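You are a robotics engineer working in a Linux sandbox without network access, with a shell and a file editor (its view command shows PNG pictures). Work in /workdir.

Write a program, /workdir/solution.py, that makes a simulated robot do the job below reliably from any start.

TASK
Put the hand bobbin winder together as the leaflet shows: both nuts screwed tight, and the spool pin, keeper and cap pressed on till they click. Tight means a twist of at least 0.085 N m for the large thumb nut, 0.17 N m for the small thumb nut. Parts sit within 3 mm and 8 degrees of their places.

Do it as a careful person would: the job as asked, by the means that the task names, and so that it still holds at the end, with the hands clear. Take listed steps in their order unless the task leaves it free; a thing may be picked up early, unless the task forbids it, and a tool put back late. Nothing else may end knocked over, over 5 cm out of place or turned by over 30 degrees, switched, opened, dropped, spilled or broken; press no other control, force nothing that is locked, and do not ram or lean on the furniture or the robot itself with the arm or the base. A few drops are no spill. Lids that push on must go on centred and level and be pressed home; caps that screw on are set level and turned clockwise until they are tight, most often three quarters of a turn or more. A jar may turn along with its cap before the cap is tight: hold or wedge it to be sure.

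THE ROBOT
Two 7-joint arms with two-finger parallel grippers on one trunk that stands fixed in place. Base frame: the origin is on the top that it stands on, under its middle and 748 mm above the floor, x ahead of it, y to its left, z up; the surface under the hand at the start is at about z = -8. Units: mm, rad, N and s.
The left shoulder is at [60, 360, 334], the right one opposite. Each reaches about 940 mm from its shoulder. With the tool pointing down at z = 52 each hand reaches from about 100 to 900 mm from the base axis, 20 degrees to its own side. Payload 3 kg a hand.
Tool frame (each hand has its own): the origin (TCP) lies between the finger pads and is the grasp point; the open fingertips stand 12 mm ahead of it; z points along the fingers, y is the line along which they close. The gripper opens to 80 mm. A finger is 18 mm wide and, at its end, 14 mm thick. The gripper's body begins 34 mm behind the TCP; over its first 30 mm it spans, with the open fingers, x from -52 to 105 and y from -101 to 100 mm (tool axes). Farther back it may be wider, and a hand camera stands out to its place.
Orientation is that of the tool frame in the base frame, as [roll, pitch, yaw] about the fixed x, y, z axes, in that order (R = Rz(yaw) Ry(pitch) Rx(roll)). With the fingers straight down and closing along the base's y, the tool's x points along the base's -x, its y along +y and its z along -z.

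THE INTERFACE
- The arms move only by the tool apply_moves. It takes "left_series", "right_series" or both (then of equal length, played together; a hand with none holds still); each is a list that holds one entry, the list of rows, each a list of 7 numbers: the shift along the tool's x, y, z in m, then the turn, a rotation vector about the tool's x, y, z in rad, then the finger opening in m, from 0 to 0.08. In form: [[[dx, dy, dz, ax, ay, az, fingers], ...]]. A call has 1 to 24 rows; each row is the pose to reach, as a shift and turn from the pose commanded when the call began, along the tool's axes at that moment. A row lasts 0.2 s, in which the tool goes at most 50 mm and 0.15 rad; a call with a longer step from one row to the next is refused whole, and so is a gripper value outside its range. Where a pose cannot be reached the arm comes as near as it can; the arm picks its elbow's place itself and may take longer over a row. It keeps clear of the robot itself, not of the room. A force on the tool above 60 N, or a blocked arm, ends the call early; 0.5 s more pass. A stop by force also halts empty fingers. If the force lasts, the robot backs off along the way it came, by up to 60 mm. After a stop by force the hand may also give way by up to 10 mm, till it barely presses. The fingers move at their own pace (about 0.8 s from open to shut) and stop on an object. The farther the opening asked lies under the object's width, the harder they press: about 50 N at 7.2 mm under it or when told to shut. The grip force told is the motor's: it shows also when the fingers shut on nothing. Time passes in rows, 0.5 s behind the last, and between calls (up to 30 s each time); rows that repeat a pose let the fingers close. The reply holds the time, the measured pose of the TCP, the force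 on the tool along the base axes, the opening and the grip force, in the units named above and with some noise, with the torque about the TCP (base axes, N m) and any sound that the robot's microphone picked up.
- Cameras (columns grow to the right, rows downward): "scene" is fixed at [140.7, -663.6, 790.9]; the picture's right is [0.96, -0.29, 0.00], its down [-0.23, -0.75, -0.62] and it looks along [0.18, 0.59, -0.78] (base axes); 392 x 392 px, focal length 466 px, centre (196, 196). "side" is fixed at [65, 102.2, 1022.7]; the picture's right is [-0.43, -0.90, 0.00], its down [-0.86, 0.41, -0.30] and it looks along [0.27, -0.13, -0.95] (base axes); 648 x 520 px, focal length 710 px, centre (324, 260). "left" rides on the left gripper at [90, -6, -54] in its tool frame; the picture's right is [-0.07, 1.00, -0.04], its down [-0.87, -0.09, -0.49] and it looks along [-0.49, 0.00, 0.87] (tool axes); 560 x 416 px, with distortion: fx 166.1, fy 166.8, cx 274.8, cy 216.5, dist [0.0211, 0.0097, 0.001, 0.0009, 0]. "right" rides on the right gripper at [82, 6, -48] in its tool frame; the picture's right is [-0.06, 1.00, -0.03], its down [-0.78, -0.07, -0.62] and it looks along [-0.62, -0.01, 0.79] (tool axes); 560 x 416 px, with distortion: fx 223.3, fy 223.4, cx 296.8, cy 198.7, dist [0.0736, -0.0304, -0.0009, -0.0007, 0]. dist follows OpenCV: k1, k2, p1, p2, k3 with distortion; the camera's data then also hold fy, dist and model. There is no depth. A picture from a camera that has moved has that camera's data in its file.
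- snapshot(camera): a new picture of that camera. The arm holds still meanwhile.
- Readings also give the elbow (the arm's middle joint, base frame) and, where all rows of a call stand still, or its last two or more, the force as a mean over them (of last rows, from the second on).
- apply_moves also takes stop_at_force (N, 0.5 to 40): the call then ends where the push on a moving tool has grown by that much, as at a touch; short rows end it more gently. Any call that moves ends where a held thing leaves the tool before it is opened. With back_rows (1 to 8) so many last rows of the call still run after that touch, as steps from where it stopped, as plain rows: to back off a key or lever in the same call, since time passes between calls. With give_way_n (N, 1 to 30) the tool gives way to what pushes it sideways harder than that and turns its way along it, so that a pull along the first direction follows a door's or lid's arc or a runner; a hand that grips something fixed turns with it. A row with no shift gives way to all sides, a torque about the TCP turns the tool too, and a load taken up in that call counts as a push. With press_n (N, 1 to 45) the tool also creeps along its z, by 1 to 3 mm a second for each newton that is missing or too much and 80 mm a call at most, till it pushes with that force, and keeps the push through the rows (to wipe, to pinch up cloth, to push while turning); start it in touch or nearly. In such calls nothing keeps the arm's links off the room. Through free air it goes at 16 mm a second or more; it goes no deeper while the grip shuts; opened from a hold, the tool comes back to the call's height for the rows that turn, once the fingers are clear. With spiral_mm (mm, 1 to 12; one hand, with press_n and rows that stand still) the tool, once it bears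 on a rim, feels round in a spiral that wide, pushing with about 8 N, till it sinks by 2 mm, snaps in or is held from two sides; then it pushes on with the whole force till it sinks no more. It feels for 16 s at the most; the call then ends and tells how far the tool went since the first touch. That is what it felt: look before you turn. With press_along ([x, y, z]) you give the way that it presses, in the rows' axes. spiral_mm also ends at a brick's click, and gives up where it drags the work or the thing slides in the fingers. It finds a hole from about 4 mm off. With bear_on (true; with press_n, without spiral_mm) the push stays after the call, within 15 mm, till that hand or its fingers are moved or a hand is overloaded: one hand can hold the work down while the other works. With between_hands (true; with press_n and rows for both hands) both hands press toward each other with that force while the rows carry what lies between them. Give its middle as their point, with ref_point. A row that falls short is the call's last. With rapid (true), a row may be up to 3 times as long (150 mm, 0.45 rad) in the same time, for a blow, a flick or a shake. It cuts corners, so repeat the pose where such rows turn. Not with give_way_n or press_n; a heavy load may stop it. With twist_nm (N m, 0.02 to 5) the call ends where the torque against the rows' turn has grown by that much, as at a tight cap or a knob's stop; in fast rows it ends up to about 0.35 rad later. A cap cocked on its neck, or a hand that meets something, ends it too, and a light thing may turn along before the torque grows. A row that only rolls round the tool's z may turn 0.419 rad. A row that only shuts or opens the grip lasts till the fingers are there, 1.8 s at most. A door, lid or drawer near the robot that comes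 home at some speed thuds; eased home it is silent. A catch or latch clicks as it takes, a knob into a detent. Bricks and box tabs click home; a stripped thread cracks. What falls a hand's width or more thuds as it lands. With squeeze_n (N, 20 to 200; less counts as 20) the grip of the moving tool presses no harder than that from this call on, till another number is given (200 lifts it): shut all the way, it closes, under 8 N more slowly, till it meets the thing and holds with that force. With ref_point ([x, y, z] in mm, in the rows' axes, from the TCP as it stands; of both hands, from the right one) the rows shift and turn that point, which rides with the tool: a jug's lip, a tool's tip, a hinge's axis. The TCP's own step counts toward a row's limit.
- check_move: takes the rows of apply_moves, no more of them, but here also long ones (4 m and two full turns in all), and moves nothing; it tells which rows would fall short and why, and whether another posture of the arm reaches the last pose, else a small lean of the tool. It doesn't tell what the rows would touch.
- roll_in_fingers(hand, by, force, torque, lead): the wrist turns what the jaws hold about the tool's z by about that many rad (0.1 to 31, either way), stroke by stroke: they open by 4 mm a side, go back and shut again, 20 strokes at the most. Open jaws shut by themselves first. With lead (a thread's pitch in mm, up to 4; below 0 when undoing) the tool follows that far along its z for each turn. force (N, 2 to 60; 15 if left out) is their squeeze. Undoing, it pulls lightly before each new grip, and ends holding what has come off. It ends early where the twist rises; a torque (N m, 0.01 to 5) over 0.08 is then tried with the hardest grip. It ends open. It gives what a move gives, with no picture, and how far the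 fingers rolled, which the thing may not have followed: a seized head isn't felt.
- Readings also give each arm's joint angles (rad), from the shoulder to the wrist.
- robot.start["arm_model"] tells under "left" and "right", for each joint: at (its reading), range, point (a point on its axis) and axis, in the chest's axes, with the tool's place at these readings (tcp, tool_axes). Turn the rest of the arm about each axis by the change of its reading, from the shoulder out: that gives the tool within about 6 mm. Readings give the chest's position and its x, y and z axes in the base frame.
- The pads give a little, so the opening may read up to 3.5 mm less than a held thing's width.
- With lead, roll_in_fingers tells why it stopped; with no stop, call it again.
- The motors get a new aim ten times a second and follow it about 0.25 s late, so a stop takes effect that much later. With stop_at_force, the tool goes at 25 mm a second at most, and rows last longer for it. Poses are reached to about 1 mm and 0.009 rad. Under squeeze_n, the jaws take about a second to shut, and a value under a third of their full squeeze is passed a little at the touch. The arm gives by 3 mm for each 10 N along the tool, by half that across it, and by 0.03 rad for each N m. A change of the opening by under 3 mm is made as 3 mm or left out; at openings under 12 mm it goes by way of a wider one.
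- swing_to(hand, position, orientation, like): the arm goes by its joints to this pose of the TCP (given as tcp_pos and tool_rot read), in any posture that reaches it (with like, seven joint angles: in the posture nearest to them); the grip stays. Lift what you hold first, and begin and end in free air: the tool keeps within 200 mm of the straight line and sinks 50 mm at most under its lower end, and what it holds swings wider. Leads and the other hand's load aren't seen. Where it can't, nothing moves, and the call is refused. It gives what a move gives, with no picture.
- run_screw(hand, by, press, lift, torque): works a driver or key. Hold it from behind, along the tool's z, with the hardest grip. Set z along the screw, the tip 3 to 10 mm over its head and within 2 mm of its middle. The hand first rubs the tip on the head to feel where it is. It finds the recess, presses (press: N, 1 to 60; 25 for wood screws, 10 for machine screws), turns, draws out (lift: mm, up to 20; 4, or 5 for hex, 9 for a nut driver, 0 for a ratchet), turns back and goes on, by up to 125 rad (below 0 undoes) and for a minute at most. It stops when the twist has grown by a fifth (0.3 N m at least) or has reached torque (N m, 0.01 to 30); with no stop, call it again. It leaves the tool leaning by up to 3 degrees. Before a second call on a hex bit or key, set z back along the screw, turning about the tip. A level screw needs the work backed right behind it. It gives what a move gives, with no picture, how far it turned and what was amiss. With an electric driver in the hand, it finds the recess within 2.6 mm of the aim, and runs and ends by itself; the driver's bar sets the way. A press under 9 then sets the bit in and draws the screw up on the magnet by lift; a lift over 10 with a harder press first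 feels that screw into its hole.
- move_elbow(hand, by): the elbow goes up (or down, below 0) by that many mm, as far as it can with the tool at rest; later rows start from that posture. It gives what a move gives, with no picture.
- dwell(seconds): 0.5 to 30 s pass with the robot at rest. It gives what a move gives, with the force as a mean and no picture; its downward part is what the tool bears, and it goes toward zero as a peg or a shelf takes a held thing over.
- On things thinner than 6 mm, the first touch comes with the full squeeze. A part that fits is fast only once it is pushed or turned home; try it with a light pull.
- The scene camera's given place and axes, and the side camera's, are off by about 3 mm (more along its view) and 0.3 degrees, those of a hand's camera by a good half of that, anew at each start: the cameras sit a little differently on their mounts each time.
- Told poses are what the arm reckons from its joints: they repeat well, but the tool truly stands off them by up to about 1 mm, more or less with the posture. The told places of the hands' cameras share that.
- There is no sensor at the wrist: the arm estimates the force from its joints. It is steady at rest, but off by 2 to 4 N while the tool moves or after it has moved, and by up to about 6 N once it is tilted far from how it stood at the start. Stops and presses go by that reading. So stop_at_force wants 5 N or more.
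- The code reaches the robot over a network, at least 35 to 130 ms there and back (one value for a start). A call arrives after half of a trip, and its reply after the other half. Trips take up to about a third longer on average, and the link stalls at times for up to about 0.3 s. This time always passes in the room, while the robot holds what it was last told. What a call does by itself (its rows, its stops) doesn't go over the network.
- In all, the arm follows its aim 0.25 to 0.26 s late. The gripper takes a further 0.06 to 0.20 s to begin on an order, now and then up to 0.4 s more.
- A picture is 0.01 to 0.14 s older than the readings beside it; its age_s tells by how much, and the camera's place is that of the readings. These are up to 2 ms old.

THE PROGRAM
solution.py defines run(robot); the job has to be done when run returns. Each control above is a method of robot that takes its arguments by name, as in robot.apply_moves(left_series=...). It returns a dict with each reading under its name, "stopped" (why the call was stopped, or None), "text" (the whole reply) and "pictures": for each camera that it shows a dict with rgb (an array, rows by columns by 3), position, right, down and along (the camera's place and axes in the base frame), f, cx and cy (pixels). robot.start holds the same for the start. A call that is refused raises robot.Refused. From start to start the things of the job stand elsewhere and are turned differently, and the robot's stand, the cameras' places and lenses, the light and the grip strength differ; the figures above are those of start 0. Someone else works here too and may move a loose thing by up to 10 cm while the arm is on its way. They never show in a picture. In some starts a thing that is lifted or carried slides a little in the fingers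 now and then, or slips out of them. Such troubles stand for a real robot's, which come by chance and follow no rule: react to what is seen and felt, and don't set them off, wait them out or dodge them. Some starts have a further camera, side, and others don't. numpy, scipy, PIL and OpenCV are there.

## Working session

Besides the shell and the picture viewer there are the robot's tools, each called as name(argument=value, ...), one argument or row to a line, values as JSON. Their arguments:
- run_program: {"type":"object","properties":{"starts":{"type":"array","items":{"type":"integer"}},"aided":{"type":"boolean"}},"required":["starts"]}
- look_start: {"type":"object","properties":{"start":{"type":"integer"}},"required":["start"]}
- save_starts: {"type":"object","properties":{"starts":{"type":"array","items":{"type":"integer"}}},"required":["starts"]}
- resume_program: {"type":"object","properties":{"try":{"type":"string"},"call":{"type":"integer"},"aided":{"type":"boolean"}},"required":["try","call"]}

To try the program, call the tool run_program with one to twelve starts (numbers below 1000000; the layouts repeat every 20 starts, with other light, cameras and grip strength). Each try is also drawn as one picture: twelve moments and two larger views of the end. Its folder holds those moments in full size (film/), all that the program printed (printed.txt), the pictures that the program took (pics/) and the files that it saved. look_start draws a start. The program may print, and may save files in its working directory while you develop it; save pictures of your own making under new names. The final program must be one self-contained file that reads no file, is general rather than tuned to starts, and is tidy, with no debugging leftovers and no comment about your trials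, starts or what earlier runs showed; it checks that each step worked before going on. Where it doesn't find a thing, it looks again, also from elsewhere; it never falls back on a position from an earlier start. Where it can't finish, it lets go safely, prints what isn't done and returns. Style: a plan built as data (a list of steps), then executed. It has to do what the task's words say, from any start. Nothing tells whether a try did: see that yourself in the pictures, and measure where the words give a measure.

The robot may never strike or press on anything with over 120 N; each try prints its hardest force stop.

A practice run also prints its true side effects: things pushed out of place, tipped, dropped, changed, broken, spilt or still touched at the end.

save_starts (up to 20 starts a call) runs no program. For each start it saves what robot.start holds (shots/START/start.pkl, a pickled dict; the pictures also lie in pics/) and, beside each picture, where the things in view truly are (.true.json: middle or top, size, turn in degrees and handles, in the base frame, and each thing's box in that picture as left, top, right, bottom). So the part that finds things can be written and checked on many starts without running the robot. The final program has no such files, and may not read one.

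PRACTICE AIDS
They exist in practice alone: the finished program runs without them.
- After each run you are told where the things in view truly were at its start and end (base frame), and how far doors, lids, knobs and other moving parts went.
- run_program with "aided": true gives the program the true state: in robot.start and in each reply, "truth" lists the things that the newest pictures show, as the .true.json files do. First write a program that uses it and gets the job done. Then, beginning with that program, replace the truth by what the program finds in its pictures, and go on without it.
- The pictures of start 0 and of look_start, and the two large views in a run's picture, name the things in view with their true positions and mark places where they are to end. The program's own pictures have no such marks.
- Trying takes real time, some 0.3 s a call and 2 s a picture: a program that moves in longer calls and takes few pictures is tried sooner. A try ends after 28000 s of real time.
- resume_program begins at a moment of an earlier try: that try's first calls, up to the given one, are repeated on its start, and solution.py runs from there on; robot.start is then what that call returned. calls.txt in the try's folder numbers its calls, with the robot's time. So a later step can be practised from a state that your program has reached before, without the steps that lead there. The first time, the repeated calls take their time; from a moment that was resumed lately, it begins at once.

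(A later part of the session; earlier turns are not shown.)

run_program(
  starts=[294,295,296,297,298,299,301,312],
)

```text
start 294: the program ran to its end; ended at 1067 s after 586 calls; force stops 0; side effects: none; picture: runs/070_start294/film.png
truly, at the start (base frame, mm): crank wheel middle [423.0, -263.0, 24.0], turned 18.0 degrees; drive spindle middle [466.0, -30.0, 38.0], turned -174.0 degrees; long-arm bobbin middle [370.0, -472.0, 11.0], turned 11.0 degrees; tension disc middle [341.0, 179.0, 20.0], turned -73.0 degrees; tension disc middle [335.0, 246.0, 20.0], turned -87.0 degrees; large spool middle [487.0, 35.0, 36.0], turned -49.0 degrees; large thumb nut middle [310.0, -293.0, 13.0], turned -28.0 degrees; bobbin keeper middle [490.0, -415.0, 13.0], turned 5.0 degrees; small thumb nut middle [250.0, 285.0, 13.0], turned 173.0 degrees; spool pin middle [560.0, 332.0, 9.0], turned -143.0 degrees; spool cap middle [340.0, -393.0, 14.0], turned 49.0 degrees; bobbin winder leaflet middle [636.0, -57.0, 129.0], turned -85.0 degrees; project board middle [363.0, -71.0, 10.0], turned -85.0 degrees; winder base middle [329.0, -74.0, 43.0], turned -85.0 degrees
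truly, at the end (base frame, mm): crank wheel middle [336.0, -122.0, 58.0], turned -178.0 degrees; drive spindle middle [304.0, -65.0, 59.0], turned -145.0 degrees; long-arm bobbin middle [304.0, -65.0, 76.0], turned 105.0 degrees; tension disc middle [289.0, 0.0, 42.0], turned -29.0 degrees; tension disc middle [290.0, 0.0, 47.0], turned 16.0 degrees; tension spring middle [291.0, 0.0, 57.0], turned -46.0 degrees; large spool middle [487.0, 35.0, 36.0], turned -49.0 degrees; large thumb nut middle [337.0, -122.0, 76.0], turned -11.0 degrees; bobbin keeper middle [304.0, -65.0, 89.0], turned 75.0 degrees; small thumb nut middle [271.0, 114.0, 13.0], turned 163.0 degrees; spool pin middle [560.0, 332.0, 9.0], turned -143.0 degrees; spool cap middle [340.0, -393.0, 14.0], turned 49.0 degrees; door lever middle [701.0, 843.0, 277.0], turned to -0.0 degrees (shut 0.0, open 40.0)
truly, parts that move: door lever turns from 0 (shut) to 40 (open) degrees: -0 at the start, -0 to -0 on the way, -0 at the end
small thumb nut: it slipped out of the fingers
small thumb nut: the left arm was stopped on its way
small thumb nut: the left arm was stopped on its way
small thumb nut: the left arm was stopped on its way
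small thumb nut: the left arm was stopped on its way
small thumb nut: the left arm was stopped on its way
small thumb nut: it was not found
Stopped: the small thumb nut could not be put on. Not done: small thumb nut, spool pin, large spool, spool cap
confirmed 8 real 1096 cpu 76 mem 258

start 295: the program ran to its end; ended at 1002 s after 555 calls; force stops 0; side effects: none; picture: runs/070_start295/film.png
truly, at the start (base frame, mm): crank wheel middle [392.0, -269.0, 19.0], turned -161.0 degrees; drive spindle middle [445.0, -103.0, 32.0], turned 2.0 degrees; long-arm bobbin middle [249.0, -319.0, 6.0], turned -135.0 degrees; tension disc middle [349.0, 196.0, 15.0], turned -105.0 degrees; tension disc middle [355.0, 262.0, 15.0], turned 94.0 degrees; tension spring middle [297.0, -388.0, 9.0], turned 91.0 degrees; large spool middle [458.0, 26.0, 30.0], turned 22.0 degrees; large thumb nut middle [236.0, -387.0, 8.0], turned -128.0 degrees; bobbin keeper middle [343.0, 308.0, 8.0], turned -173.0 degrees; small thumb nut middle [526.0, 177.0, -1.0], turned 175.0 degrees; spool pin middle [425.0, 241.0, 13.0], turned 34.0 degrees; spool cap middle [427.0, -409.0, 9.0], turned -16.0 degrees; bobbin winder leaflet middle [599.0, -73.0, 125.0], turned -95.0 degrees; project board middle [326.0, -47.0, 6.0], turned -95.0 degrees
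truly, at the end (base frame, mm): crank wheel middle [291.0, -92.0, 52.0], turned -126.0 degrees; drive spindle middle [270.0, -30.0, 53.0], turned 81.0 degrees; long-arm bobbin middle [323.0, -288.0, 6.0], turned -134.0 degrees; tension disc middle [349.0, 196.0, 15.0], turned -105.0 degrees; tension disc middle [355.0, 261.0, 15.0], turned 94.0 degrees; tension spring middle [296.0, -388.0, 9.0], turned 91.0 degrees; large spool middle [458.0, 26.0, 30.0], turned 22.0 degrees; large thumb nut middle [291.0, -91.0, 70.0], turned -110.0 degrees; bobbin keeper middle [343.0, 308.0, 8.0], turned -173.0 degrees; small thumb nut middle [526.0, 177.0, -1.0], turned 175.0 degrees; spool pin middle [427.0, 238.0, 14.0], turned -16.0 degrees; spool cap middle [427.0, -409.0, 9.0], turned -16.0 degrees
truly, parts that move: door lever turns from 0 (shut) to 40 (open) degrees: -0 at the start, -0 to -0 on the way, -0 at the end
long-arm bobbin: the right arm was stopped on its way
long-arm bobbin: the right arm was stopped on its way
long-arm bobbin: the right arm was stopped on its way
long-arm bobbin: the right arm was stopped on its way
long-arm bobbin: the right arm was stopped on its way
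long-arm bobbin: it was not found
long-arm bobbin: it was not found
Stopped: the long-arm bobbin could not be put on. Not done: long-arm bobbin, bobbin keeper, tension disc, tension disc, tension spring, small thumb nut, spool pin, large spool, spool cap
confirmed 3 real 980 cpu 65 mem 258

start 296: the program ran to its end; ended at 1712 s after 869 calls; force stops 0; side effects: none; picture: runs/070_start296/film.png
truly, at the start (base frame, mm): crank wheel middle [452.0, -194.0, 19.0], turned -46.0 degrees; drive spindle middle [485.0, -44.0, 33.0], turned 142.0 degrees; long-arm bobbin middle [287.0, 272.0, 6.0], turned 84.0 degrees; tension disc middle [343.0, 274.0, 15.0], turned 100.0 degrees; tension disc middle [337.0, 342.0, 15.0], turned 85.0 degrees; tension spring middle [453.0, -348.0, 9.0], turned 101.0 degrees; large spool middle [456.0, 126.0, 31.0], turned -160.0 degrees; large thumb nut middle [309.0, -210.0, 8.0], turned -58.0 degrees; bobbin keeper middle [403.0, 426.0, 8.0], turned -62.0 degrees; small thumb nut middle [312.0, -336.0, 8.0], turned 79.0 degrees; spool pin middle [486.0, 359.0, 9.0], turned 43.0 degrees; spool cap middle [513.0, -312.0, 9.0], turned 129.0 degrees; bobbin winder leaflet middle [638.0, 45.0, 124.0], turned -85.0 degrees; winder base middle [330.0, 19.0, 39.0], turned -85.0 degrees; project board middle [364.0, 22.0, 5.0], turned -85.0 degrees
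truly, at the end (base frame, mm): crank wheel middle [337.0, -28.0, 53.0], turned 141.0 degrees; drive spindle middle [304.0, 30.0, 54.0], turned 134.0 degrees; long-arm bobbin middle [304.0, 30.0, 71.0], turned 63.0 degrees; tension disc middle [290.0, 95.0, 42.0], turned -171.0 degrees; tension disc middle [290.0, 96.0, 37.0], turned 56.0 degrees; tension spring middle [290.0, 95.0, 52.0], turned 162.0 degrees; large spool middle [356.0, 106.0, 75.0], turned -136.0 degrees; large thumb nut middle [337.0, -28.0, 71.0], turned -76.0 degrees; bobbin keeper middle [304.0, 30.0, 84.0], turned -105.0 degrees; small thumb nut middle [290.0, 96.0, 67.0], turned -76.0 degrees; spool pin middle [356.0, 106.0, 70.0], turned 88.0 degrees; spool cap middle [356.0, 106.0, 114.0], turned -180.0 degrees
drive spindle: it slipped out of the fingers
The winder is put together.
confirmed 12 real 2079 cpu 83 mem 272

start 297: the program ran to its end; ended at 1322 s after 684 calls; force stops 0; side effects: none; picture: runs/070_start297/film.png
truly, at the start (base frame, mm): crank wheel middle [391.0, -175.0, 18.0], turned 102.0 degrees; drive spindle middle [497.0, 75.0, 32.0], turned 160.0 degrees; long-arm bobbin middle [475.0, 340.0, 5.0], turned -87.0 degrees; tension disc middle [373.0, 293.0, 14.0], turned -80.0 degrees; tension disc middle [379.0, 360.0, 14.0], turned -84.0 degrees; tension spring middle [464.0, 438.0, 8.0], turned -65.0 degrees; large spool middle [452.0, 119.0, 30.0], turned -67.0 degrees; large thumb nut middle [400.0, -338.0, 7.0], turned 144.0 degrees; bobbin keeper middle [238.0, -236.0, 7.0], turned -75.0 degrees; small thumb nut middle [237.0, -293.0, 7.0], turned -49.0 degrees; spool pin middle [344.0, 446.0, 8.0], turned 128.0 degrees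; spool cap middle [310.0, -205.0, 8.0], turned 91.0 degrees; bobbin winder leaflet middle [622.0, 3.0, 123.0], turned -95.0 degrees; project board middle [352.0, 46.0, 4.0], turned -95.0 degrees; winder base middle [319.0, 49.0, 37.0], turned -95.0 degrees
truly, at the end (base frame, mm): crank wheel middle [318.0, 1.0, 51.0], turned 125.0 degrees; drive spindle middle [300.0, 65.0, 53.0], turned 110.0 degrees; long-arm bobbin middle [300.0, 64.0, 69.0], turned -110.0 degrees; tension disc middle [302.0, 130.0, 41.0], turned -102.0 degrees; tension disc middle [302.0, 129.0, 36.0], turned -60.0 degrees; tension spring middle [302.0, 130.0, 51.0], turned -121.0 degrees; large spool middle [367.0, 125.0, 73.0], turned -95.0 degrees; large thumb nut middle [318.0, 2.0, 70.0], turned 151.0 degrees; bobbin keeper middle [300.0, 65.0, 82.0], turned -43.0 degrees; small thumb nut middle [302.0, 130.0, 65.0], turned -49.0 degrees; spool pin middle [367.0, 125.0, 68.0], turned 88.0 degrees; spool cap middle [367.0, 125.0, 111.0], turned 120.0 degrees; laundry tub middle [474.0, -873.0, 25.0], turned -91.0 degrees
The winder is put together.
confirmed 12 real 1650 cpu 70 mem 259

start 298: the program ran to its end; ended at 1441 s after 708 calls; force stops 0; side effects: none; picture: runs/070_start298/film.png
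truly, at the start (base frame, mm): crank wheel middle [437.0, -196.0, 24.0], turned -84.0 degrees; drive spindle middle [498.0, -18.0, 38.0], turned -97.0 degrees; long-arm bobbin middle [440.0, 280.0, 11.0], turned -16.0 degrees; tension disc middle [394.0, 280.0, 20.0], turned 105.0 degrees; tension disc middle [397.0, 350.0, 20.0], turned 97.0 degrees; tension spring middle [418.0, 382.0, 14.0], turned -127.0 degrees; large spool middle [505.0, 153.0, 36.0], turned 69.0 degrees; large thumb nut middle [340.0, -367.0, 13.0], turned 92.0 degrees; bobbin keeper middle [542.0, -259.0, 3.0], turned 53.0 degrees; small thumb nut middle [457.0, -316.0, 13.0], turned -90.0 degrees; spool pin middle [480.0, 426.0, 12.0], turned -75.0 degrees; spool cap middle [311.0, -291.0, 14.0], turned 134.0 degrees; bobbin winder leaflet middle [657.0, 10.0, 128.0], turned -93.0 degrees; winder base middle [347.0, 24.0, 44.0], turned -93.0 degrees; project board middle [382.0, 22.0, 10.0], turned -93.0 degrees
truly, at the end (base frame, mm): crank wheel middle [349.0, -26.0, 59.0], turned -163.0 degrees; drive spindle middle [324.0, 38.0, 60.0], turned -131.0 degrees; long-arm bobbin middle [323.0, 38.0, 78.0], turned -66.0 degrees; tension disc middle [318.0, 105.0, 43.0], turned 108.0 degrees; tension disc middle [317.0, 105.0, 48.0], turned 89.0 degrees; tension spring middle [318.0, 106.0, 58.0], turned -170.0 degrees; large spool middle [386.0, 107.0, 81.0], turned 33.0 degrees; large thumb nut middle [349.0, -26.0, 78.0], turned -134.0 degrees; bobbin keeper middle [324.0, 38.0, 91.0], turned -28.0 degrees; small thumb nut middle [318.0, 105.0, 73.0], turned -52.0 degrees; spool pin middle [386.0, 107.0, 77.0], turned 55.0 degrees; spool cap middle [386.0, 107.0, 121.0], turned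 165.0 degrees; laundry tub middle [540.0, -891.0, 32.0], turned -89.0 degrees
The winder is put together.
confirmed 12 real 1790 cpu 82 mem 257

start 299: the program ran to its end; ended at 1774 s after 1042 calls; force stops 0; side effects: handwinder spool on the floor; handwinder board was pushed out of place; picture: runs/070_start299/film.png
truly, at the start (base frame, mm): crank wheel middle [403.0, -312.0, 22.0], turned 127.0 degrees; drive spindle middle [480.0, -101.0, 35.0], turned 70.0 degrees; long-arm bobbin middle [333.0, 262.0, 10.0], turned 48.0 degrees; tension disc middle [365.0, 163.0, 18.0], turned -89.0 degrees; tension disc middle [369.0, 228.0, 18.0], turned -112.0 degrees; tension spring middle [434.0, -395.0, 12.0], turned 83.0 degrees; large spool middle [477.0, 12.0, 33.0], turned -32.0 degrees; large thumb nut middle [437.0, -454.0, 11.0], turned 51.0 degrees; bobbin keeper middle [400.0, 260.0, 12.0], turned 83.0 degrees; small thumb nut middle [306.0, -296.0, 11.0], turned 27.0 degrees; spool pin middle [486.0, 167.0, 17.0], turned 33.0 degrees; spool cap middle [317.0, -458.0, 12.0], turned 71.0 degrees; bobbin winder leaflet middle [618.0, -109.0, 128.0], turned -92.0 degrees; project board middle [350.0, -79.0, 9.0], turned -94.0 degrees; winder base middle [317.0, -77.0, 41.0], turned -94.0 degrees
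truly, at the end (base frame, mm): crank wheel middle [123.0, -98.0, 45.0], turned 124.0 degrees; drive spindle middle [104.0, -37.0, 46.0], turned -159.0 degrees; long-arm bobbin middle [104.0, -38.0, 63.0], turned 40.0 degrees; tension disc middle [103.0, 27.0, 30.0], turned -81.0 degrees; tension disc middle [103.0, 27.0, 35.0], turned -138.0 degrees; tension spring middle [102.0, 27.0, 45.0], turned -171.0 degrees; large spool middle [-804.0, 293.0, -726.0], turned 55.0 degrees; large thumb nut middle [123.0, -98.0, 63.0], turned -82.0 degrees; bobbin keeper middle [104.0, -37.0, 75.0], turned 117.0 degrees; small thumb nut middle [119.0, -270.0, 2.0], turned 145.0 degrees; spool pin middle [511.0, -691.0, 32.0], turned -112.0 degrees; spool cap middle [129.0, -434.0, 3.0], turned 107.0 degrees
small thumb nut: it slipped out of the fingers
small thumb nut: it was not found
small thumb nut: it was not found
small thumb nut: it was not found
small thumb nut: it was not found
small thumb nut: it was not found
small thumb nut: it was not found
Stopped: the small thumb nut could not be put on. Not done: small thumb nut, spool pin, large spool, spool cap
confirmed 8 real 1728 cpu 223 mem 281

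start 301: the program ran to its end; ended at 1444 s after 726 calls; force stops 0; side effects: none; picture: runs/070_start301/film.png
truly, at the start (base frame, mm): crank wheel middle [388.0, -160.0, 22.0], turned -123.0 degrees; drive spindle middle [441.0, -33.0, 36.0], turned 71.0 degrees; long-arm bobbin middle [290.0, -308.0, 10.0], turned -60.0 degrees; tension disc middle [308.0, 297.0, 19.0], turned 102.0 degrees; tension disc middle [306.0, 362.0, 19.0], turned -69.0 degrees; tension spring middle [430.0, 345.0, 13.0], turned 110.0 degrees; large spool middle [427.0, 208.0, 34.0], turned 139.0 degrees; large thumb nut middle [306.0, -142.0, 12.0], turned -10.0 degrees; bobbin keeper middle [496.0, -318.0, 3.0], turned 2.0 degrees; small thumb nut middle [416.0, 403.0, 12.0], turned -81.0 degrees; spool pin middle [331.0, 469.0, 13.0], turned 82.0 degrees; spool cap middle [346.0, -308.0, 13.0], turned -11.0 degrees; bobbin winder leaflet middle [580.0, 117.0, 128.0], turned -88.0 degrees; project board middle [318.0, 56.0, 9.0], turned -88.0 degrees; winder base middle [286.0, 55.0, 41.0], turned -88.0 degrees
truly, at the end (base frame, mm): crank wheel middle [290.0, 10.0, 55.0], turned -159.0 degrees; drive spindle middle [261.0, 66.0, 56.0], turned 163.0 degrees; long-arm bobbin middle [262.0, 66.0, 72.0], turned 2.0 degrees; tension disc middle [251.0, 129.0, 40.0], turned -87.0 degrees; tension disc middle [251.0, 129.0, 44.0], turned 100.0 degrees; tension spring middle [251.0, 129.0, 54.0], turned 1.0 degrees; large spool middle [313.0, 137.0, 76.0], turned 86.0 degrees; large thumb nut middle [290.0, 10.0, 72.0], turned -31.0 degrees; bobbin keeper middle [261.0, 66.0, 85.0], turned 107.0 degrees; small thumb nut middle [251.0, 129.0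, 68.0], turned -52.0 degrees; spool pin middle [314.0, 136.0, 71.0], turned 105.0 degrees; spool cap middle [314.0, 137.0, 113.0], turned 14.0 degrees; laundry tub middle [555.0, -840.0, 33.0], turned -84.0 degrees
The winder is put together.
confirmed 12 real 1892 cpu 78 mem 259

start 312: the program ran to its end; ended at 1353 s after 686 calls; force stops 0; side effects: none; picture: runs/070_start312/film.png
truly, at the start (base frame, mm): crank wheel middle [421.0, -139.0, 25.0], turned 30.0 degrees; drive spindle middle [425.0, 4.0, 39.0], turned -76.0 degrees; long-arm bobbin middle [314.0, 409.0, 13.0], turned -33.0 degrees; tension disc middle [304.0, 300.0, 21.0], turned 108.0 degrees; tension disc middle [299.0, 366.0, 21.0], turned 79.0 degrees; tension spring middle [238.0, 203.0, 15.0], turned -115.0 degrees; large spool middle [447.0, 96.0, 37.0], turned 58.0 degrees; large thumb nut middle [344.0, -294.0, 14.0], turned -42.0 degrees; bobbin keeper middle [477.0, -242.0, 14.0], turned 54.0 degrees; small thumb nut middle [409.0, -249.0, 14.0], turned 120.0 degrees; spool pin middle [445.0, 315.0, 14.0], turned -60.0 degrees; spool cap middle [318.0, -153.0, 15.0], turned 54.0 degrees; bobbin winder leaflet middle [598.0, 74.0, 130.0], turned -85.0 degrees
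truly, at the end (base frame, mm): crank wheel middle [299.0, 2.0, 59.0], turned 119.0 degrees; drive spindle middle [267.0, 59.0, 60.0], turned -92.0 degrees; long-arm bobbin middle [267.0, 59.0, 77.0], turned -145.0 degrees; tension disc middle [252.0, 124.0, 43.0], turned -59.0 degrees; tension disc middle [252.0, 123.0, 48.0], turned -22.0 degrees; tension spring middle [251.0, 122.0, 58.0], turned -81.0 degrees; large spool middle [317.0, 134.0, 80.0], turned 5.0 degrees; large thumb nut middle [299.0, 2.0, 77.0], turned 52.0 degrees; bobbin keeper middle [267.0, 59.0, 90.0], turned 103.0 degrees; small thumb nut middle [252.0, 123.0, 72.0], turned 0.0 degrees; spool pin middle [317.0, 133.0, 76.0], turned 63.0 degrees; spool cap middle [317.0, 133.0, 118.0], turned 99.0 degrees; laundry tub middle [597.0, -834.0, 34.0], turned -81.0 degrees
The winder is put together.
confirmed 12 real 1661 cpu 80 mem 256
```

```bash
cd /workdir && ls && cat tools/sum.sh && tools/sum.sh 070 | cut -c1-220 | head -100
```

```text
build.sh
dv
old
pics
py
runs
shots
solution.py
src
start0
tools
v
#!/bin/sh
# anomalies of a batch
cd /workdir
for d in runs/$1*; do echo "== ${d##*_start} rel $(grep released $d/dev.txt | sed 's/.*+//' | tr '\n' ' ') stocks $(grep -c ' stock ' $d/dev.txt) maxcost $(grep stance $d/dev.txt | sed 's/.*cost //' | sort -n | tail -1) spirals $(grep -c spiral_mm $d/dev.txt) notches $(grep -c TWIST $d/dev.txt) held $(grep -c 'TIGHT False' $d/dev.txt) short $(grep -c 'out of reach' $d/dev.txt)"
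grep "GONE\|thud\|crack\|PRINT" $d/dev.txt | grep -v "confirmed\|put together" | sed 's/apply_moves //; s/F \[.* w / w /; s/  */ /g' | cut -c1-${W:-120}; done
== 294 rel 0 20 20 20 20 20 20  stocks 1 maxcost 3.6 spirals 0 notches 5 held 0 short 0
 855 #443 right [275.4, 69.7, 140.6] w 0.0 heard: thud | stopped in row 7 (right hand): the held thing left the tool; th
 858 #445 PRINT small thumb nut: it slipped out of the fingers
 889 #466 PRINT small thumb nut: the left arm was stopped on its way
 916 #485 PRINT small thumb nut: the left arm was stopped on its way
 945 #506 PRINT small thumb nut: the left arm was stopped on its way
 975 #527 PRINT small thumb nut: the left arm was stopped on its way
1004 #548 PRINT small thumb nut: the left arm was stopped on its way
1053 #578 PRINT small thumb nut: it was not found
1065 #584 PRINT Stopped: the small thumb nut could not be put on. Not done: small thumb nut, spool pin, large spool, spo
== 295 rel -0 20  stocks 1 maxcost 2.5 spirals 0 notches 6 held 0 short 0
 208 #114 follow 9 long-arm bobbin [ 249.52 -319.31 5.92] GONE
 588 #268 follow 37 long-arm bobbin [ 249.52 -319.31 5.92] GONE
 595 #274 follow 38 long-arm bobbin [ 249.52 -319.31 5.92] GONE
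 645 #309 PRINT long-arm bobbin: the right arm was stopped on its way
 703 #352 PRINT long-arm bobbin: the right arm was stopped on its way
 761 #394 PRINT long-arm bobbin: the right arm was stopped on its way
 820 #437 PRINT long-arm bobbin: the right arm was stopped on its way
 880 #481 PRINT long-arm bobbin: the right arm was stopped on its way
 935 #514 PRINT long-arm bobbin: it was not found
 988 #544 PRINT long-arm bobbin: it was not found
1000 #550 PRINT Stopped: the long-arm bobbin could not be put on. Not done: long-arm bobbin, bobbin keeper, tension disc
== 296 rel 0 20 20 20 20 20 20 20 20 20  stocks 2 maxcost 5.1 spirals 1 notches 12 held 0 short 0
 516 #228 right [411.9, -17.6, 164.4] w 0.0 heard: thud | stopped in row 4 (right hand): the held thing left the tool; t
 519 #230 PRINT drive spindle: it slipped out of the fingers
== 297 rel 0 20 20 20 20 20 20 20 20 20  stocks 1 maxcost 3.9 spirals 1 notches 9 held 0 short 0
== 298 rel 0 20 20 20 20 20 20 20 20 20  stocks 1 maxcost 3.5 spirals 0 notches 8 held 0 short 0
== 299 rel 0 20 20 20 20 20 20  stocks 6 maxcost 4.4 spirals 2 notches 5 held 0 short 0
 843 #457 follow 68 small thumb nut [463.11 165.26 13.52] GONE
 880 #475 right [279.2, 58.8, 153.4] w 19.8 heard: thud, thud
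 892 #481 PRINT small thumb nut: it slipped out of the fingers
1212 #675 follow 77 small thumb nut [268.48 68.57 28.55] GONE
1221 #681 follow 78 small thumb nut [268.48 68.57 28.55] GONE
1344 #768 PRINT small thumb nut: it was not found
1429 #819 PRINT small thumb nut: it was not found
1511 #873 PRINT small thumb nut: it was not found
1593 #926 PRINT small thumb nut: it was not found
1676 #980 PRINT small thumb nut: it was not found
1759 #1034 PRINT small thumb nut: it was not found
1773 #1040 PRINT Stopped: the small thumb nut could not be put on. Not done: small thumb nut, spool pin, large spool, sp
== 301 rel 0 20 20 20 20 20 20 20 20 20  stocks 1 maxcost 4.7 spirals 2 notches 18 held 0 short 0
== 312 rel 0 20 20 20 20 20 20 20 20 20  stocks 1 maxcost 4.7 spirals 0 notches 10 held 0 short 0
```

```bash
cd /workdir && cat src/g_job.py
```

```text
# --------------------------------------------------------------------------- doing the job

class Job:
    TIME_LIMIT = 3000.0
    PRESSES = (10, 14, 18, 22, 26, 30, 34, 38, 42, 45, 45, 48, 51)
    STROKE, STROKES = 3.0, 17  # a stroke of the wrist, and the most that a nut's thread takes
    KNURL = np.pi / 4          # a nut's rim repeats after so much
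    NOTCH_SQUEEZES = (45,) * 14 + (200,) * 12  # the hardest grip jars the arm, so it is kept for slippery pads
    ELBOW_BACK = np.array([0.55, -0.95, -1.1, 2.55, -0.85, 1.3, 0.25])  # leaves the other arm the most room

    def __init__(self, robot, plan):
        self.hands = [Hand(robot, "left"), Hand(robot, "right")]
        self.mishaps = Trouble, robot.Refused, ValueError  # the last is what comes of a degenerate fit
        self.plan, self.done = plan, []
        self.scene, self.sweeps = None, []

    def other(self, hand):
        return self.hands[hand is self.hands[0]]

    # ---- getting about

    def straighten_elbow(self, hand, obstacles):
        """Puts a wandered elbow back up, where the hand has room to stray meanwhile."""
        like = hand.arm.posture(hand.aim, hand.attitude)
        if like is not None:
            way = [hand.arm.forward(joints)[:2] for joints in np.linspace(hand.joints, like, 7)]
            if all(pos[2] > self.scene.level + 90 and clearance(obstacles, pos, rot, hand.boxes()) > 30
                   for pos, rot in way):
                hand.swing(hand.aim, hand.attitude)

    def unwind(self, hand):
        """Frees an arm whose joints are at their ends: high over the work, they turn back to the usual posture."""
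        out = hand.pos[:2] - hand.arm.shoulder
        pos = np.r_[hand.arm.shoulder + unit(out) * np.clip(np.linalg.norm(out), 380, 480), self.scene.level + 280]
        attitude = (hand.arm.easy_yaw(pos), 0, 0)
        hand.resync()
        hand.move([*hand.pos[:2], pos[2]])
        hand.resync()
        usual = hand.arm.posture(pos, attitude)
        if usual is not None:
            way = np.linspace(hand.joints, usual, int(abs(usual - hand.joints).sum() / 0.06) + 2)
            hand.play([hand.arm.forward(joints)[:2] for joints in way])
            hand.resync()
            hand.swing(pos, attitude)

    def way_to(self, hand, goal, obstacles):
        """The corners of the lowest way that is clear."""
        def gap(poses):
            return min(clearance(obstacles, pos, tool_axes(attitude), boxes) for pos, attitude in poses)

        ends, boxes = [(hand.aim, hand.attitude), goal], hand.boxes()
        if np.linalg.norm((goal[0] - hand.aim)[:2]) < 90 and gap(hand.line(*ends, 10)) >= np.clip(gap(ends) - 1, 4, 14):
            return [goal]
        ways = [[(np.array([*pos[:2], max(pos[2], height)]), attitude) for pos, attitude in ends]
                for height in self.scene.level + HOVER + np.array([0, 30, 60, 100, 140, 190])]
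        return max(ways, key=lambda way: min(gap(hand.line(*way, 10)), 28 if hand.held else 14)) + [goal]

    def travel(self, hand, pos, attitude):
        obstacles, goal = self.scene.obstacles(), (np.array(pos, float), np.array(attitude, float))
        for _ in range(2):
            if np.linalg.norm(hand.aim - hand.pos) > 2:
                hand.resync()
            self.straighten_elbow(hand, obstacles)
            for place, turned in self.way_to(hand, goal, obstacles):
                if np.linalg.norm(place - hand.aim) + 100 * np.linalg.norm(turned - hand.attitude) > 0.5:
                    if hand.move(place, turned, rest=1)["stopped"]:
                        raise Trouble(f"the {hand.side} arm was stopped on its way")
                    if np.linalg.norm(hand.pos - place) > 10:
                        break
                    self.straighten_elbow(hand, obstacles)
            else:
                return
            self.unwind(hand)
        raise Trouble(f"the {hand.side} arm fell short of its goal")

    @staticmethod
    def rest_pose(hand):
        return np.array([360.0, hand.arm.sign * 620, 290]), np.array([hand.arm.sign * 0.3, 0, 0])

    def park(self, hand):
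        pos, attitude = self.rest_pose(hand)
        if np.linalg.norm(hand.pos - pos) > 30:
            self.travel(hand, pos, attitude)
        hand.swing(pos, attitude, self.ELBOW_BACK)

    def inspect(self, hand, pos, attitude, aside=True):
        """Views of what lies under a pose, from beside it and from there; from higher up if need be."""
        obstacles, boxes, rot = self.scene.obstacles(), hand.boxes(), tool_axes(attitude)
        views, margin = [], 20 if hand.held else 9
        for offsets in [[(60, 0), (35, 45), (35, -45), (0, 50), (0, -50), (-40, 0)]] * aside + [[(0, 0)]]:
            places = (pos + turn([0, 0, attitude[0]]) @ (*offset, rise)
                      for rise in range(0, 200, 15) for offset in offsets)
            place = next((p for p in places
                          if clearance(obstacles, p, rot, boxes) > margin and hand.reaches(p, attitude)), None)
            if place is None:
                raise Trouble("there is no room to look from")
            self.travel(hand, place, attitude)
            views.append(hand.look())
        return views

    # ---- finding things

    @staticmethod
    def lookout(hand, x, y):
        """A pose for a view straight down, from a height that is clear of everything on the board."""
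        return np.array([x, hand.arm.sign * y, 195.0]), np.array([0, -0.45, 0])

    def overlook(self, hand, x, y):
        if self.scene:
            self.travel(hand, *self.lookout(hand, x, y))
        else:
            hand.move(*self.lookout(hand, x, y), rest=1)
        return hand.look()

    def sweep(self, hand, shift=0.0):
        """Views of the hand's half of the work top; once the leaflet is known, also from beside it."""
        def clear(pos, attitude):
            return self.scene and clearance(self.scene.obstacles(), pos, tool_axes(attitude), hand.boxes()) > 35

        spots = (470, 80), (340, 80), (340, 260), (470, 260), (555, 360), (555, 490), (470, 440), (340, 440)
        views = [self.overlook(hand, x, y + shift) for x, y in spots
                 if x < 500 or clear(*self.lookout(hand, x, y + shift))]
        hand.move(*self.rest_pose(hand))
        return views

    def search_base(self, hand):
        for x, y in ((390, 0), (450, 80), (340, -80)):
            base = find_base([self.overlook(hand, x, y + aside) for aside in (70, -50)])
            if base:
                return base
        raise Trouble("the winder's base was not found")

    def calibrate(self, hand, base):
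        """Learns how the hand's camera sits and how it sees colour, from views all round the base."""
        views = []
        for twist, height, tilt in ((1.1, 115, 0), (-0.1, 170, 0), (-1.2, 115, 0), (-2.3, 130, 0),
                                    (-0.6, 135, 0.4), (-0.6, 135, -0.45)):
            yaw = hand.arm.bearing(base.pos) + hand.arm.sign * twist
            hand.move(base.pos + turn([0, 0, yaw]) @ (30 * (tilt >= 0), 0, height), (yaw, tilt, 0), rest=2)
            views.append(hand.look())
        base, share = fit(base, views, (5, 5, 5), (0, 0, 0.05), 2, (20, 16, 12, 8, 5, 3, 2, 1.5),
                          mount=hand.mount_error)
        if share < 0.6:
            hand.mount_error[:] = 0
            return None
        plate = base.world(lattice(np.arange(-100, 101, 20), (-55, -10, 15, 55), [PLATE_TOP]))
        colours = [view.sample(view.project(plate)[None])[0][view.sees(plate)] for view in views]
        hand.gain *= PLATE_COLOUR / np.median(np.vstack(colours), 0)
        return base

    def look_around(self):
        for hand in self.hands:
            hand.move([min(hand.aim[0], 450), hand.aim[1], max(hand.aim[2], 310)])
            hand.move(*self.rest_pose(hand))
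            hand.swing(*self.rest_pose(hand))
        bases, views = [], []
        for hand in self.hands:
            base = self.calibrate(hand, self.search_base(hand)) or self.calibrate(hand, self.search_base(hand))
            if base is None:
                raise Trouble("the winder's base could not be measured")
            bases.append(base)
            views += self.sweep(hand)
        self.scene = Scene(replace(base, pos=np.mean([b.pos for b in bases], 0),
                                   scale=np.mean([b.scale for b in bases])), views)
        self.scene.take_stock(views, self.wanted() + ["holder"] * 2)
        self.scene.note_fixtures()

    def wanted(self):
        return [step.part for step in self.plan if step not in self.scene.mounted]

    def look_around_again(self, shift):
        views = []
        for hand in self.hands:
            self.park(self.other(hand))
            hand.grip(WIDE_OPEN)
            views += self.sweep(hand, shift)
        self.scene.take_stock(views, self.wanted())

    def approach(self, step):
        """Brings a hand over the step's part and measures it from there. Returns it and the grip."""
        scene, hands = self.scene, self.hands
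        part = None
        for _ in range(8):
            part = part or next((body for body in scene.loose if body.name == step.part), None)
            stance = part and next_stance(scene, hands, part, step)
            if not stance:
                if not self.sweeps:
                    break
                scene.loose, part = [body for body in scene.loose if body is not part], None
                self.look_around_again(self.sweeps.pop(0))
                continue
            hand, expected = stance.hand, part
            self.park(self.other(hand))
            hand.opening = WIDE_OPEN
            low = np.array([*stance.pos[:2], max(part.top[2] + 28, scene.level + 60)])
            for _ in range(2):
                views = self.inspect(hand, np.array([*low[:2], scene.level + HOVER]), stance.attitude, aside=False)
                views += self.inspect(hand, low, stance.attitude)
                part = scene.follow(part or expected, views, 120)
                if part and (scene.measure(part, views[-1:], [])[1] > 0.3 or not views[-1].sees(part.middle)):
                    break
            if part and np.linalg.norm(part.middle - expected.middle) < 15:
                scene.follow_neighbours(part, views)
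                stance = next_stance(scene, hands, part, step, only=hand)
                if stance:
                    return part, stance
        raise Trouble("no hand can get at it" if part else "it was not found")

    # ---- taking a part

    def sight_load(self, hand, view):
        """Looks how far the upright part has slid down in the fingers."""
        load = hand.held.moved(view.tcp, view.tool)
        fits = [fit(replace(load, pos=load.pos - slide * UP), [view], (0.3, 0.3, 1.5), reaches=(3, 2, 1.5))
                for slide in np.arange(0, min(HEIGHT[load.name], 28), 2.0)]
        body, share = best_of(fits)
        if share < fits[0][1] + 0.12:
            body, share = fits[0]
        if share > 0.4 and abs(body.pos[2] - load.pos[2]) > 1.5:
            hand.held = replace(hand.held, pos=hand.held.pos + (body.pos[2] - load.pos[2]) * view.tool[2])

    def close_on(self, hand, part, step, width):
        """Shuts the fingers on a part, which they centre, and notes how it sits in them."""
        hand.grip(0, squeeze_n=step.squeeze)
        if not max(width - 5.5, 1.5) < hand.width < width + 2.5:
            hand.grip(width + PLAY)
            hand.move(hand.aim - 40 * hand.rot[:, 2], step=10)
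            raise Trouble("the fingers did not close on it")
        held, hand.held_width = part.seen_from(hand.pos, hand.rot), hand.width
        hand.held = replace(held, pos=held.pos * (1, 0, 1), rot=turn([0, np.pi + upright_tilt(held), 0]),
                            rows=stack(PROFILES[part.name]))

    def touch_down(self, stance):
        """Sets the shut fingers on what is under them."""
        stance.hand.grip(0)
        self.travel(stance.hand, stance.pos + 25 * UP, stance.attitude)
        if not stance.hand.move(stance.pos - 10 * UP, step=2, stop_at_force=8)["stopped"]:
            raise Trouble("the fingers met nothing to bear on")

    def fetch(self, step):
        """Takes the step's part so that it can be held upright. Returns the hand that has it."""
        part, stance = self.approach(step)
        hand, back = stance.hand, UP if part.lying else part.axis
        if stance.slide is not None:
            self.touch_down(stance)
            hand.move(hand.aim - 3 * UP, step=1)
            hand.move(hand.aim + stance.slide, step=0.7, stop_at_force=20)
            part.pos += stance.slide
            raise Trouble("it stood too cramped and has been slid out first")
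        hand.grip(stance.opening)
        self.travel(hand, stance.pos + back * (hand.aim - stance.pos)[2] / back[2], stance.attitude)
        self.scene.loose.remove(part)
        hand.descend(stance.pos, back)
        self.close_on(hand, part, step, stance.opening - PLAY)
        hand.move(hand.aim + 25 * UP, step=6)
        if part.lying and part.name not in LONG:
            raise Trouble("it lay on its side and has to be stood up first")
        return self.hand_over(hand, step) if part.lying else hand

    def hand_over(self, giver, step):
        """Passes a part that is held from the side to the other hand, which takes it by its top."""
        taker = self.other(giver)
        pair = handover_stances(self.scene, giver, taker, giver.held, giver.width + PLAY, step)
        if pair is None:
            raise Trouble("it can't be passed from hand to hand")
        give, take = pair
        rot = tool_axes(take.attitude)
        self.travel(giver, give.pos, give.attitude)
        taker.opening = WIDE_OPEN
        self.travel(taker, take.pos + rot @ (0, 0, -90), take.attitude)
        views = []
        for offset in ((0, 40, -55), (0, -40, -55), (0, 0, -40)):
            taker.move(take.pos + rot @ offset, rest=2)
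            views.append(taker.look())
        part, share = fit(giver.load, views, (4, 4, 4), (0.1, 0.1, 0.1), reaches=(12, 8, 5, 3, 2, 1.5))
        if share < 0.4:
            raise Trouble("it could not be made out in the other hand")
        taker.grip(take.opening)
        pos = part.at(free_end(giver.held, step)) - rot @ PAD
        taker.move(pos - 6 * rot[:, 2], step=6)
        taker.settle(pos, tolerance=0.45, back=-rot[:, 2])
        self.close_on(taker, part, step, take.opening - PLAY - 4)
        giver.let_go(giver.width + 20)
        giver.move(giver.aim - 90 * giver.rot[:, 2], step=20)
        self.park(giver)
        return taker

    def set_down(self, hand):
        """Puts the held part on the nearest free spot of the board; a short one so that it tips on its foot."""
        scene, held = self.scene, hand.held
        obstacles, boxes = scene.obstacles(), hand.boxes()
        lying = held.name in LONG and abs(upright_tilt(held)) > 0.8
        tilt = 0.0 if lying else np.clip(upright_tilt(held), *TIPPING)
        spots = scene.board.world(lattice(*[np.arange(50 - half, half - 50, 20) for half in scene.board_half], [0]))
        rated = []
        for spot in spots:
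            attitude = (hand.arm.easy_yaw(spot), tilt, 0.0)
            rot = tool_axes(attitude)
            pos = spot - rot @ held.middle * (1, 1, 0) - UP * (corners(boxes) @ rot.T)[:, 2].min()
            effort = np.linalg.norm(pos - hand.pos) / 20 + max(-hand.arm.sign * pos[1], 0) / 10
            rated.append((effort - clearance(obstacles, pos, rot, boxes), pos, attitude))
        for _, pos, attitude in sorted(rated, key=lambda option: option[0]):
            if hand.reaches(pos, attitude) and hand.reaches(pos + HOVER * UP, attitude):
                break
        else:
            raise Trouble("there is no place to put it")
        self.travel(hand, pos + 25 * UP, attitude)
        hand.move(pos - 12 * UP, step=2, stop_at_force=8)
        part = hand.load
        scene.loose.append(part if lying else replace(part, pos=[*part.pos[:2], scene.level], rot=np.eye(3)))
        hand.let_go(hand.width + PLAY + 3)

    # ---- putting it on

    def locate_base(self, hand, views):
        """Measures the base anew. Tells whether it stood about where it was expected."""
        scene, before = self.scene, self.scene.base
        for shift, swivel, reaches in ((2, 0.02, (4, 2.5, 1.5)), (8, 0.1, (24, 16, 9, 5, 2.5, 1.5))):
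            base, share = fit(before, views, (shift, shift, 1), (0, 0, swivel), 0.2, reaches, scene.assembly())
            if share > 0.6:
                break
        else:
            base = self.search_base(hand)
        scene.base = base
        return share > 0.6 and np.linalg.norm(base.pos - before.pos) < 8

    def aim_at_post(self, hand, step):
        """Carries the part over its post and measures where the post is. Returns its foot."""
        scene = self.scene
        for _ in range(3):
            stance = seat_stance(scene, hand, step, upright_tilt(hand.held))
            if stance is None:
                raise Trouble("there is no room for the hand at its seat")
            over = scene.base.world([*POSTS[step.post][0], step.entry + 26])
            views = self.inspect(hand, over - tool_axes(stance.attitude) @ hand.held.pos, stance.attitude)
            if self.locate_base(hand, views):
                break
        else:
            raise Trouble("the winder's base could not be measured")
        self.sight_load(hand, views[-1])
        foot = scene.base.world([*POSTS[step.post][0], 0])
        shaft = next((s for s in scene.mounted if s.post == step.post and s.part in SHAFTS), None)
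        if shaft:
            body, share = fit(scene.seat(shaft), views, (1, 1, 1), (0.03, 0.03, 0), reaches=(7, 4, 2.5, 1.5),
                              others=scene.assembly(shaft))
            if share > 0.4:
                foot[:2] = body.top[:2]
        return foot

    def lower(self, hand, step):
        """Lets the part down on its post as far as it goes with a light push."""
        def height():
            return (hand.load.pos[2] - foot[2]) / self.scene.scale

        for _ in range(3):
            foot = self.aim_at_post(hand, step)
            hand.settle(foot + UP * (step.entry * self.scene.scale + 3), hand.held.pos)
            over = hand.aim + 15 * UP
            hand.move(hand.aim - UP * (height() - step.rest + 12), step=1.5, stop_at_force=8)
            if height() > step.rest + 2.5:
                self.sight_load(hand, hand.look())
            if height() > max(step.rest + 2.5, step.entry - 2.5):
                hand.push(8, spiral_mm=4)
            elif height() > step.rest + 2.5:
                hand.press([12, 12])
            centred = np.linalg.norm((hand.load.pos - foot)[:2]) < 5
            if centred and height() < np.clip(step.entry - 2.2, step.rest + 3, step.rest + 8):
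                return
            hand.move([*hand.aim[:2], over[2]], step=5)
        raise Trouble("it does not go down on its post")

    def press_home(self, hand, step):
        """Presses harder and harder till it clicks: through the grip, and else on its top.

        A short part is pushed only lightly through the grip, since sliding fingers would strike what is under it.
        """
        hand.clicked |= self.other(hand).clicked
        if hand.held and not hand.clicked:
            room = hand.load.pos[2] - self.scene.seat(step).pos[2]
            hand.press(self.PRESSES if step.part in SHAFTS else self.PRESSES[:2], depth=room + 3)
        for _ in range(2):
            if not hand.clicked:
                top = self.sight_seated(hand, step, step.entry - step.seat).top
                hand.grip(0, squeeze_n=200)
                self.travel(hand, top + 25 * UP, (hand.attitude[0], 0, 0))
                hand.settle(top + 16 * UP)
                hand.move(top, step=1.5, stop_at_force=8)
                hand.press(self.PRESSES, depth=step.entry - step.seat)
        if not hand.clicked:
            raise Trouble("it did not click")

    def straddle_nut(self, hand, step):
        """Brings the open fingers round the nut's seat. Returns the hand's place and yaw."""
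        pos = self.scene.seat(step).at(step.turn_grip) + 12 * UP
        yaw = hand.arm.easy_yaw(pos)
        hand.let_go(grip_width(step, self.scene.scale) + PLAY)
        hand.move([*pos[:2], max(pos[2] + 6, hand.aim[2])], (yaw, 0, 0))
        hand.descend(pos)
        return pos, yaw

    def run_down(self, hand, step):
        """Spins the nut down its thread till it meets its seat; slippery pads may miss the feel of that."""
        pos, yaw = self.straddle_nut(hand, step)
        for _ in range(self.STROKES):
            hand.swivel(pos, yaw + self.STROKE / 2)
            rose = hand.roll(self.STROKE, step.lead)
            if np.linalg.norm(hand.pos - pos) > 6.5:
                raise Trouble("the hand strayed while turning it")
            if rose:
                break

    def tighten(self, hand, step):
        """Turns the seated nut on, notch by notch, till it has twice borne its twist with some to spare.

        The notches go round the knurl, since the pads bite only here and there. Tells whether the
        nut got tight; it gives up when the base turns along.
        """
        pos, yaw = self.straddle_nut(hand, step)
        base, angle, torques = self.scene.base, 0.6 * step.twist, [0.0]
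        for notch, squeeze in enumerate(self.NOTCH_SQUEEZES):
            hand.swivel(pos, yaw + self.KNURL / 2 - notch * angle % self.KNURL)
            torques = sorted([*torques, hand.twist(angle, squeeze)])
            if torques[-2] > step.twist + 0.1 * (1 - notch / len(self.NOTCH_SQUEEZES)):
                return True
            views = [hand.look()]
            base, share = best_of(fit(base, views, (8, 8, 0.5), (0, 0, 0.1), 0, reaches, self.scene.assembly())
                                  for reaches in ((4, 2.5, 1.5), (9, 5, 2.5, 1.5), (16, 9, 5, 2.5, 1.5)))
            if share < 0.4 or abs(base.rot[:, 0] @ self.scene.base.rot[:, 1]) > 0.06:
                break
        return False

    def bear_on_base(self, hand, step):
        """Holds the base down with the shut fingers, clear of a hand that works on the step's part."""
        stance = hold_stance(self.scene, hand, step)
        if stance is None:
            raise Trouble("there is no room to hold the base")
        self.touch_down(stance)
        hand.push(20, bear_on=True)

    def screw_tight(self, hand, step):
        """Screws the nut down and tightens it, with the base held if need be. Returns the hand that is over it."""
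        self.run_down(hand, step)
        self.sight_seated(hand, step)
        if self.tighten(hand, step):
            return hand
        nut = self.sight_seated(hand, step).pos
        self.park(hand)
        hand, holder = self.hands if nut[1] > self.scene.base.pos[1] else self.hands[::-1]
        self.bear_on_base(holder, step)
        self.travel(hand, [*nut[:2], self.scene.level + HOVER], (hand.arm.easy_yaw(nut), 0, 0))
        if not self.tighten(hand, step):
            raise Trouble("it did not get tight")
        self.park(holder)
        return hand

    def release(self, hand, step):
        """Opens as far as there is room, so that even a loose shaft strips off a part that clings to a pad."""
        least, obstacles = grip_width(step, self.scene.scale) + PLAY, self.scene.obstacles()
        obstacles = obstacles[np.linalg.norm((obstacles - self.scene.seat(step).pos)[:, :2], axis=1) > 22]
        hand.let_go(next((opening for opening in least + np.arange(20, 0, -4)
                          if clearance(obstacles, hand.pos, hand.rot, hand.boxes(opening)) > 3), least))

    def sight_seated(self, hand, step, tolerance=3.0):
        """Draws the hand back. Returns the part as it is seen on its post, at most so far over its seat."""
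        scene = self.scene
        if hand.held:
            self.release(hand, step)
        top = max(step.entry, step.seat + HEIGHT[step.part]) * scene.scale
        hand.move([*hand.aim[:2], max(scene.level + top + 30, hand.aim[2])], step=10)
        hand.grip(WIDE_OPEN)
        pos = np.array([*scene.seat(step).pos[:2], max(hand.aim[2], scene.level + 120)])
        for _ in range(2):
            views = self.inspect(hand, pos, hand.attitude)
            if self.locate_base(hand, views):
                break
        seat = scene.seat(step)
        body, share = best_of(fit(replace(seat, pos=seat.pos + rise * UP), views, (0.7, 0.7, 2), reaches=(5, 3, 1.5),
                                  others=scene.assembly(step)) for rise in np.arange(0, tolerance, 3))
        x, y, z = body.pos - seat.pos
        least = 0.36 if step in scene.mounted else 0.5  # less will do where it was felt to go on
        if share < least or np.hypot(x, y) > max(tolerance, 4) or not -3 < z < tolerance:
            raise Trouble("it is not seen at its place")
        return body

    # ---- the whole step

    def free_hands(self):
        """Sets down what the hands hold and lifts them clear."""
        for hand in self.hands:
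            with suppress(*self.mishaps):
                hand.move([*hand.aim[:2], max(hand.aim[2] + 60 * bool(hand.held), self.scene.level + HOVER)], step=10)
        for hand in sorted(self.hands, key=lambda hand: bool(hand.held)):
            with suppress(*self.mishaps):
                if hand.held:
                    self.set_down(hand)
                self.park(hand)

    def bring(self, step):
        """Gets the part on its post. Returns the hand that did it."""
        hand = self.fetch(step)
        for either in self.hands:
            either.clicked = False
        self.lower(hand, step)
        self.scene.mounted.append(step)
        return hand

    def find_on_post(self, step):
        """After a mishap, looks whether the part is on its post. If so, returns the hand that is over it."""
        def missing():
            return self.wanted().count(step.part) > sum(body.name == step.part for body in scene.loose)

        scene = self.scene
        if step not in scene.mounted and missing() and self.sweeps:
            self.look_around_again(self.sweeps.pop(0))
        scene.mounted = list(self.done)
        if missing():
            options = filter(None, (seat_stance(scene, hand, step, 0.0) for hand in self.hands))
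            for stance in sorted(options, key=lambda stance: stance.cost):
                self.park(self.other(stance.hand))
                self.travel(stance.hand, [*stance.pos[:2], scene.level + HOVER + 20], stance.attitude)
                with suppress(Trouble):
                    self.sight_seated(stance.hand, step, (step.entry if step.clicks else step.rest) + 3 - step.seat)
                    scene.mounted.append(step)
                    return stance.hand
        return None

    def carry_out(self, step):
        """Does one step of the plan, in several tries if need be."""
        self.scene.shunned, self.sweeps = [], [0, 50, -60, 25, -30]
        for attempt in range(7):
            if max(hand.time for hand in self.hands) > self.TIME_LIMIT:
                break
            try:
                if any(hand.held for hand in self.hands):
                    raise Trouble("it could not be set down")
                hand = attempt and self.find_on_post(step) or self.bring(step)
                if step.clicks:
                    self.press_home(hand, step)
                if step.twist:
                    hand = self.screw_tight(hand, step)
                self.sight_seated(hand, step)
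                self.done.append(step)
                return
            except self.mishaps as trouble:
                print(f"{step.part}: {trouble}")
                self.scene.shunned += [Stance(2.0, hand, hand.pos, hand.attitude, 0) for hand in self.hands]
                self.free_hands()
        raise Trouble(f"the {step.part} could not be put on")
```

```bash
cd /workdir && sed -n 850,920p runs/070_start294/dev.txt | sed 's/apply_moves //' | cut -c1-260
```

```text
(no output)
```

```bash
cd /workdir && sed -n 835,960p runs/070_start299/dev.txt | sed 's/apply_moves //' | cut -c1-200
```

```text
(no output)
```

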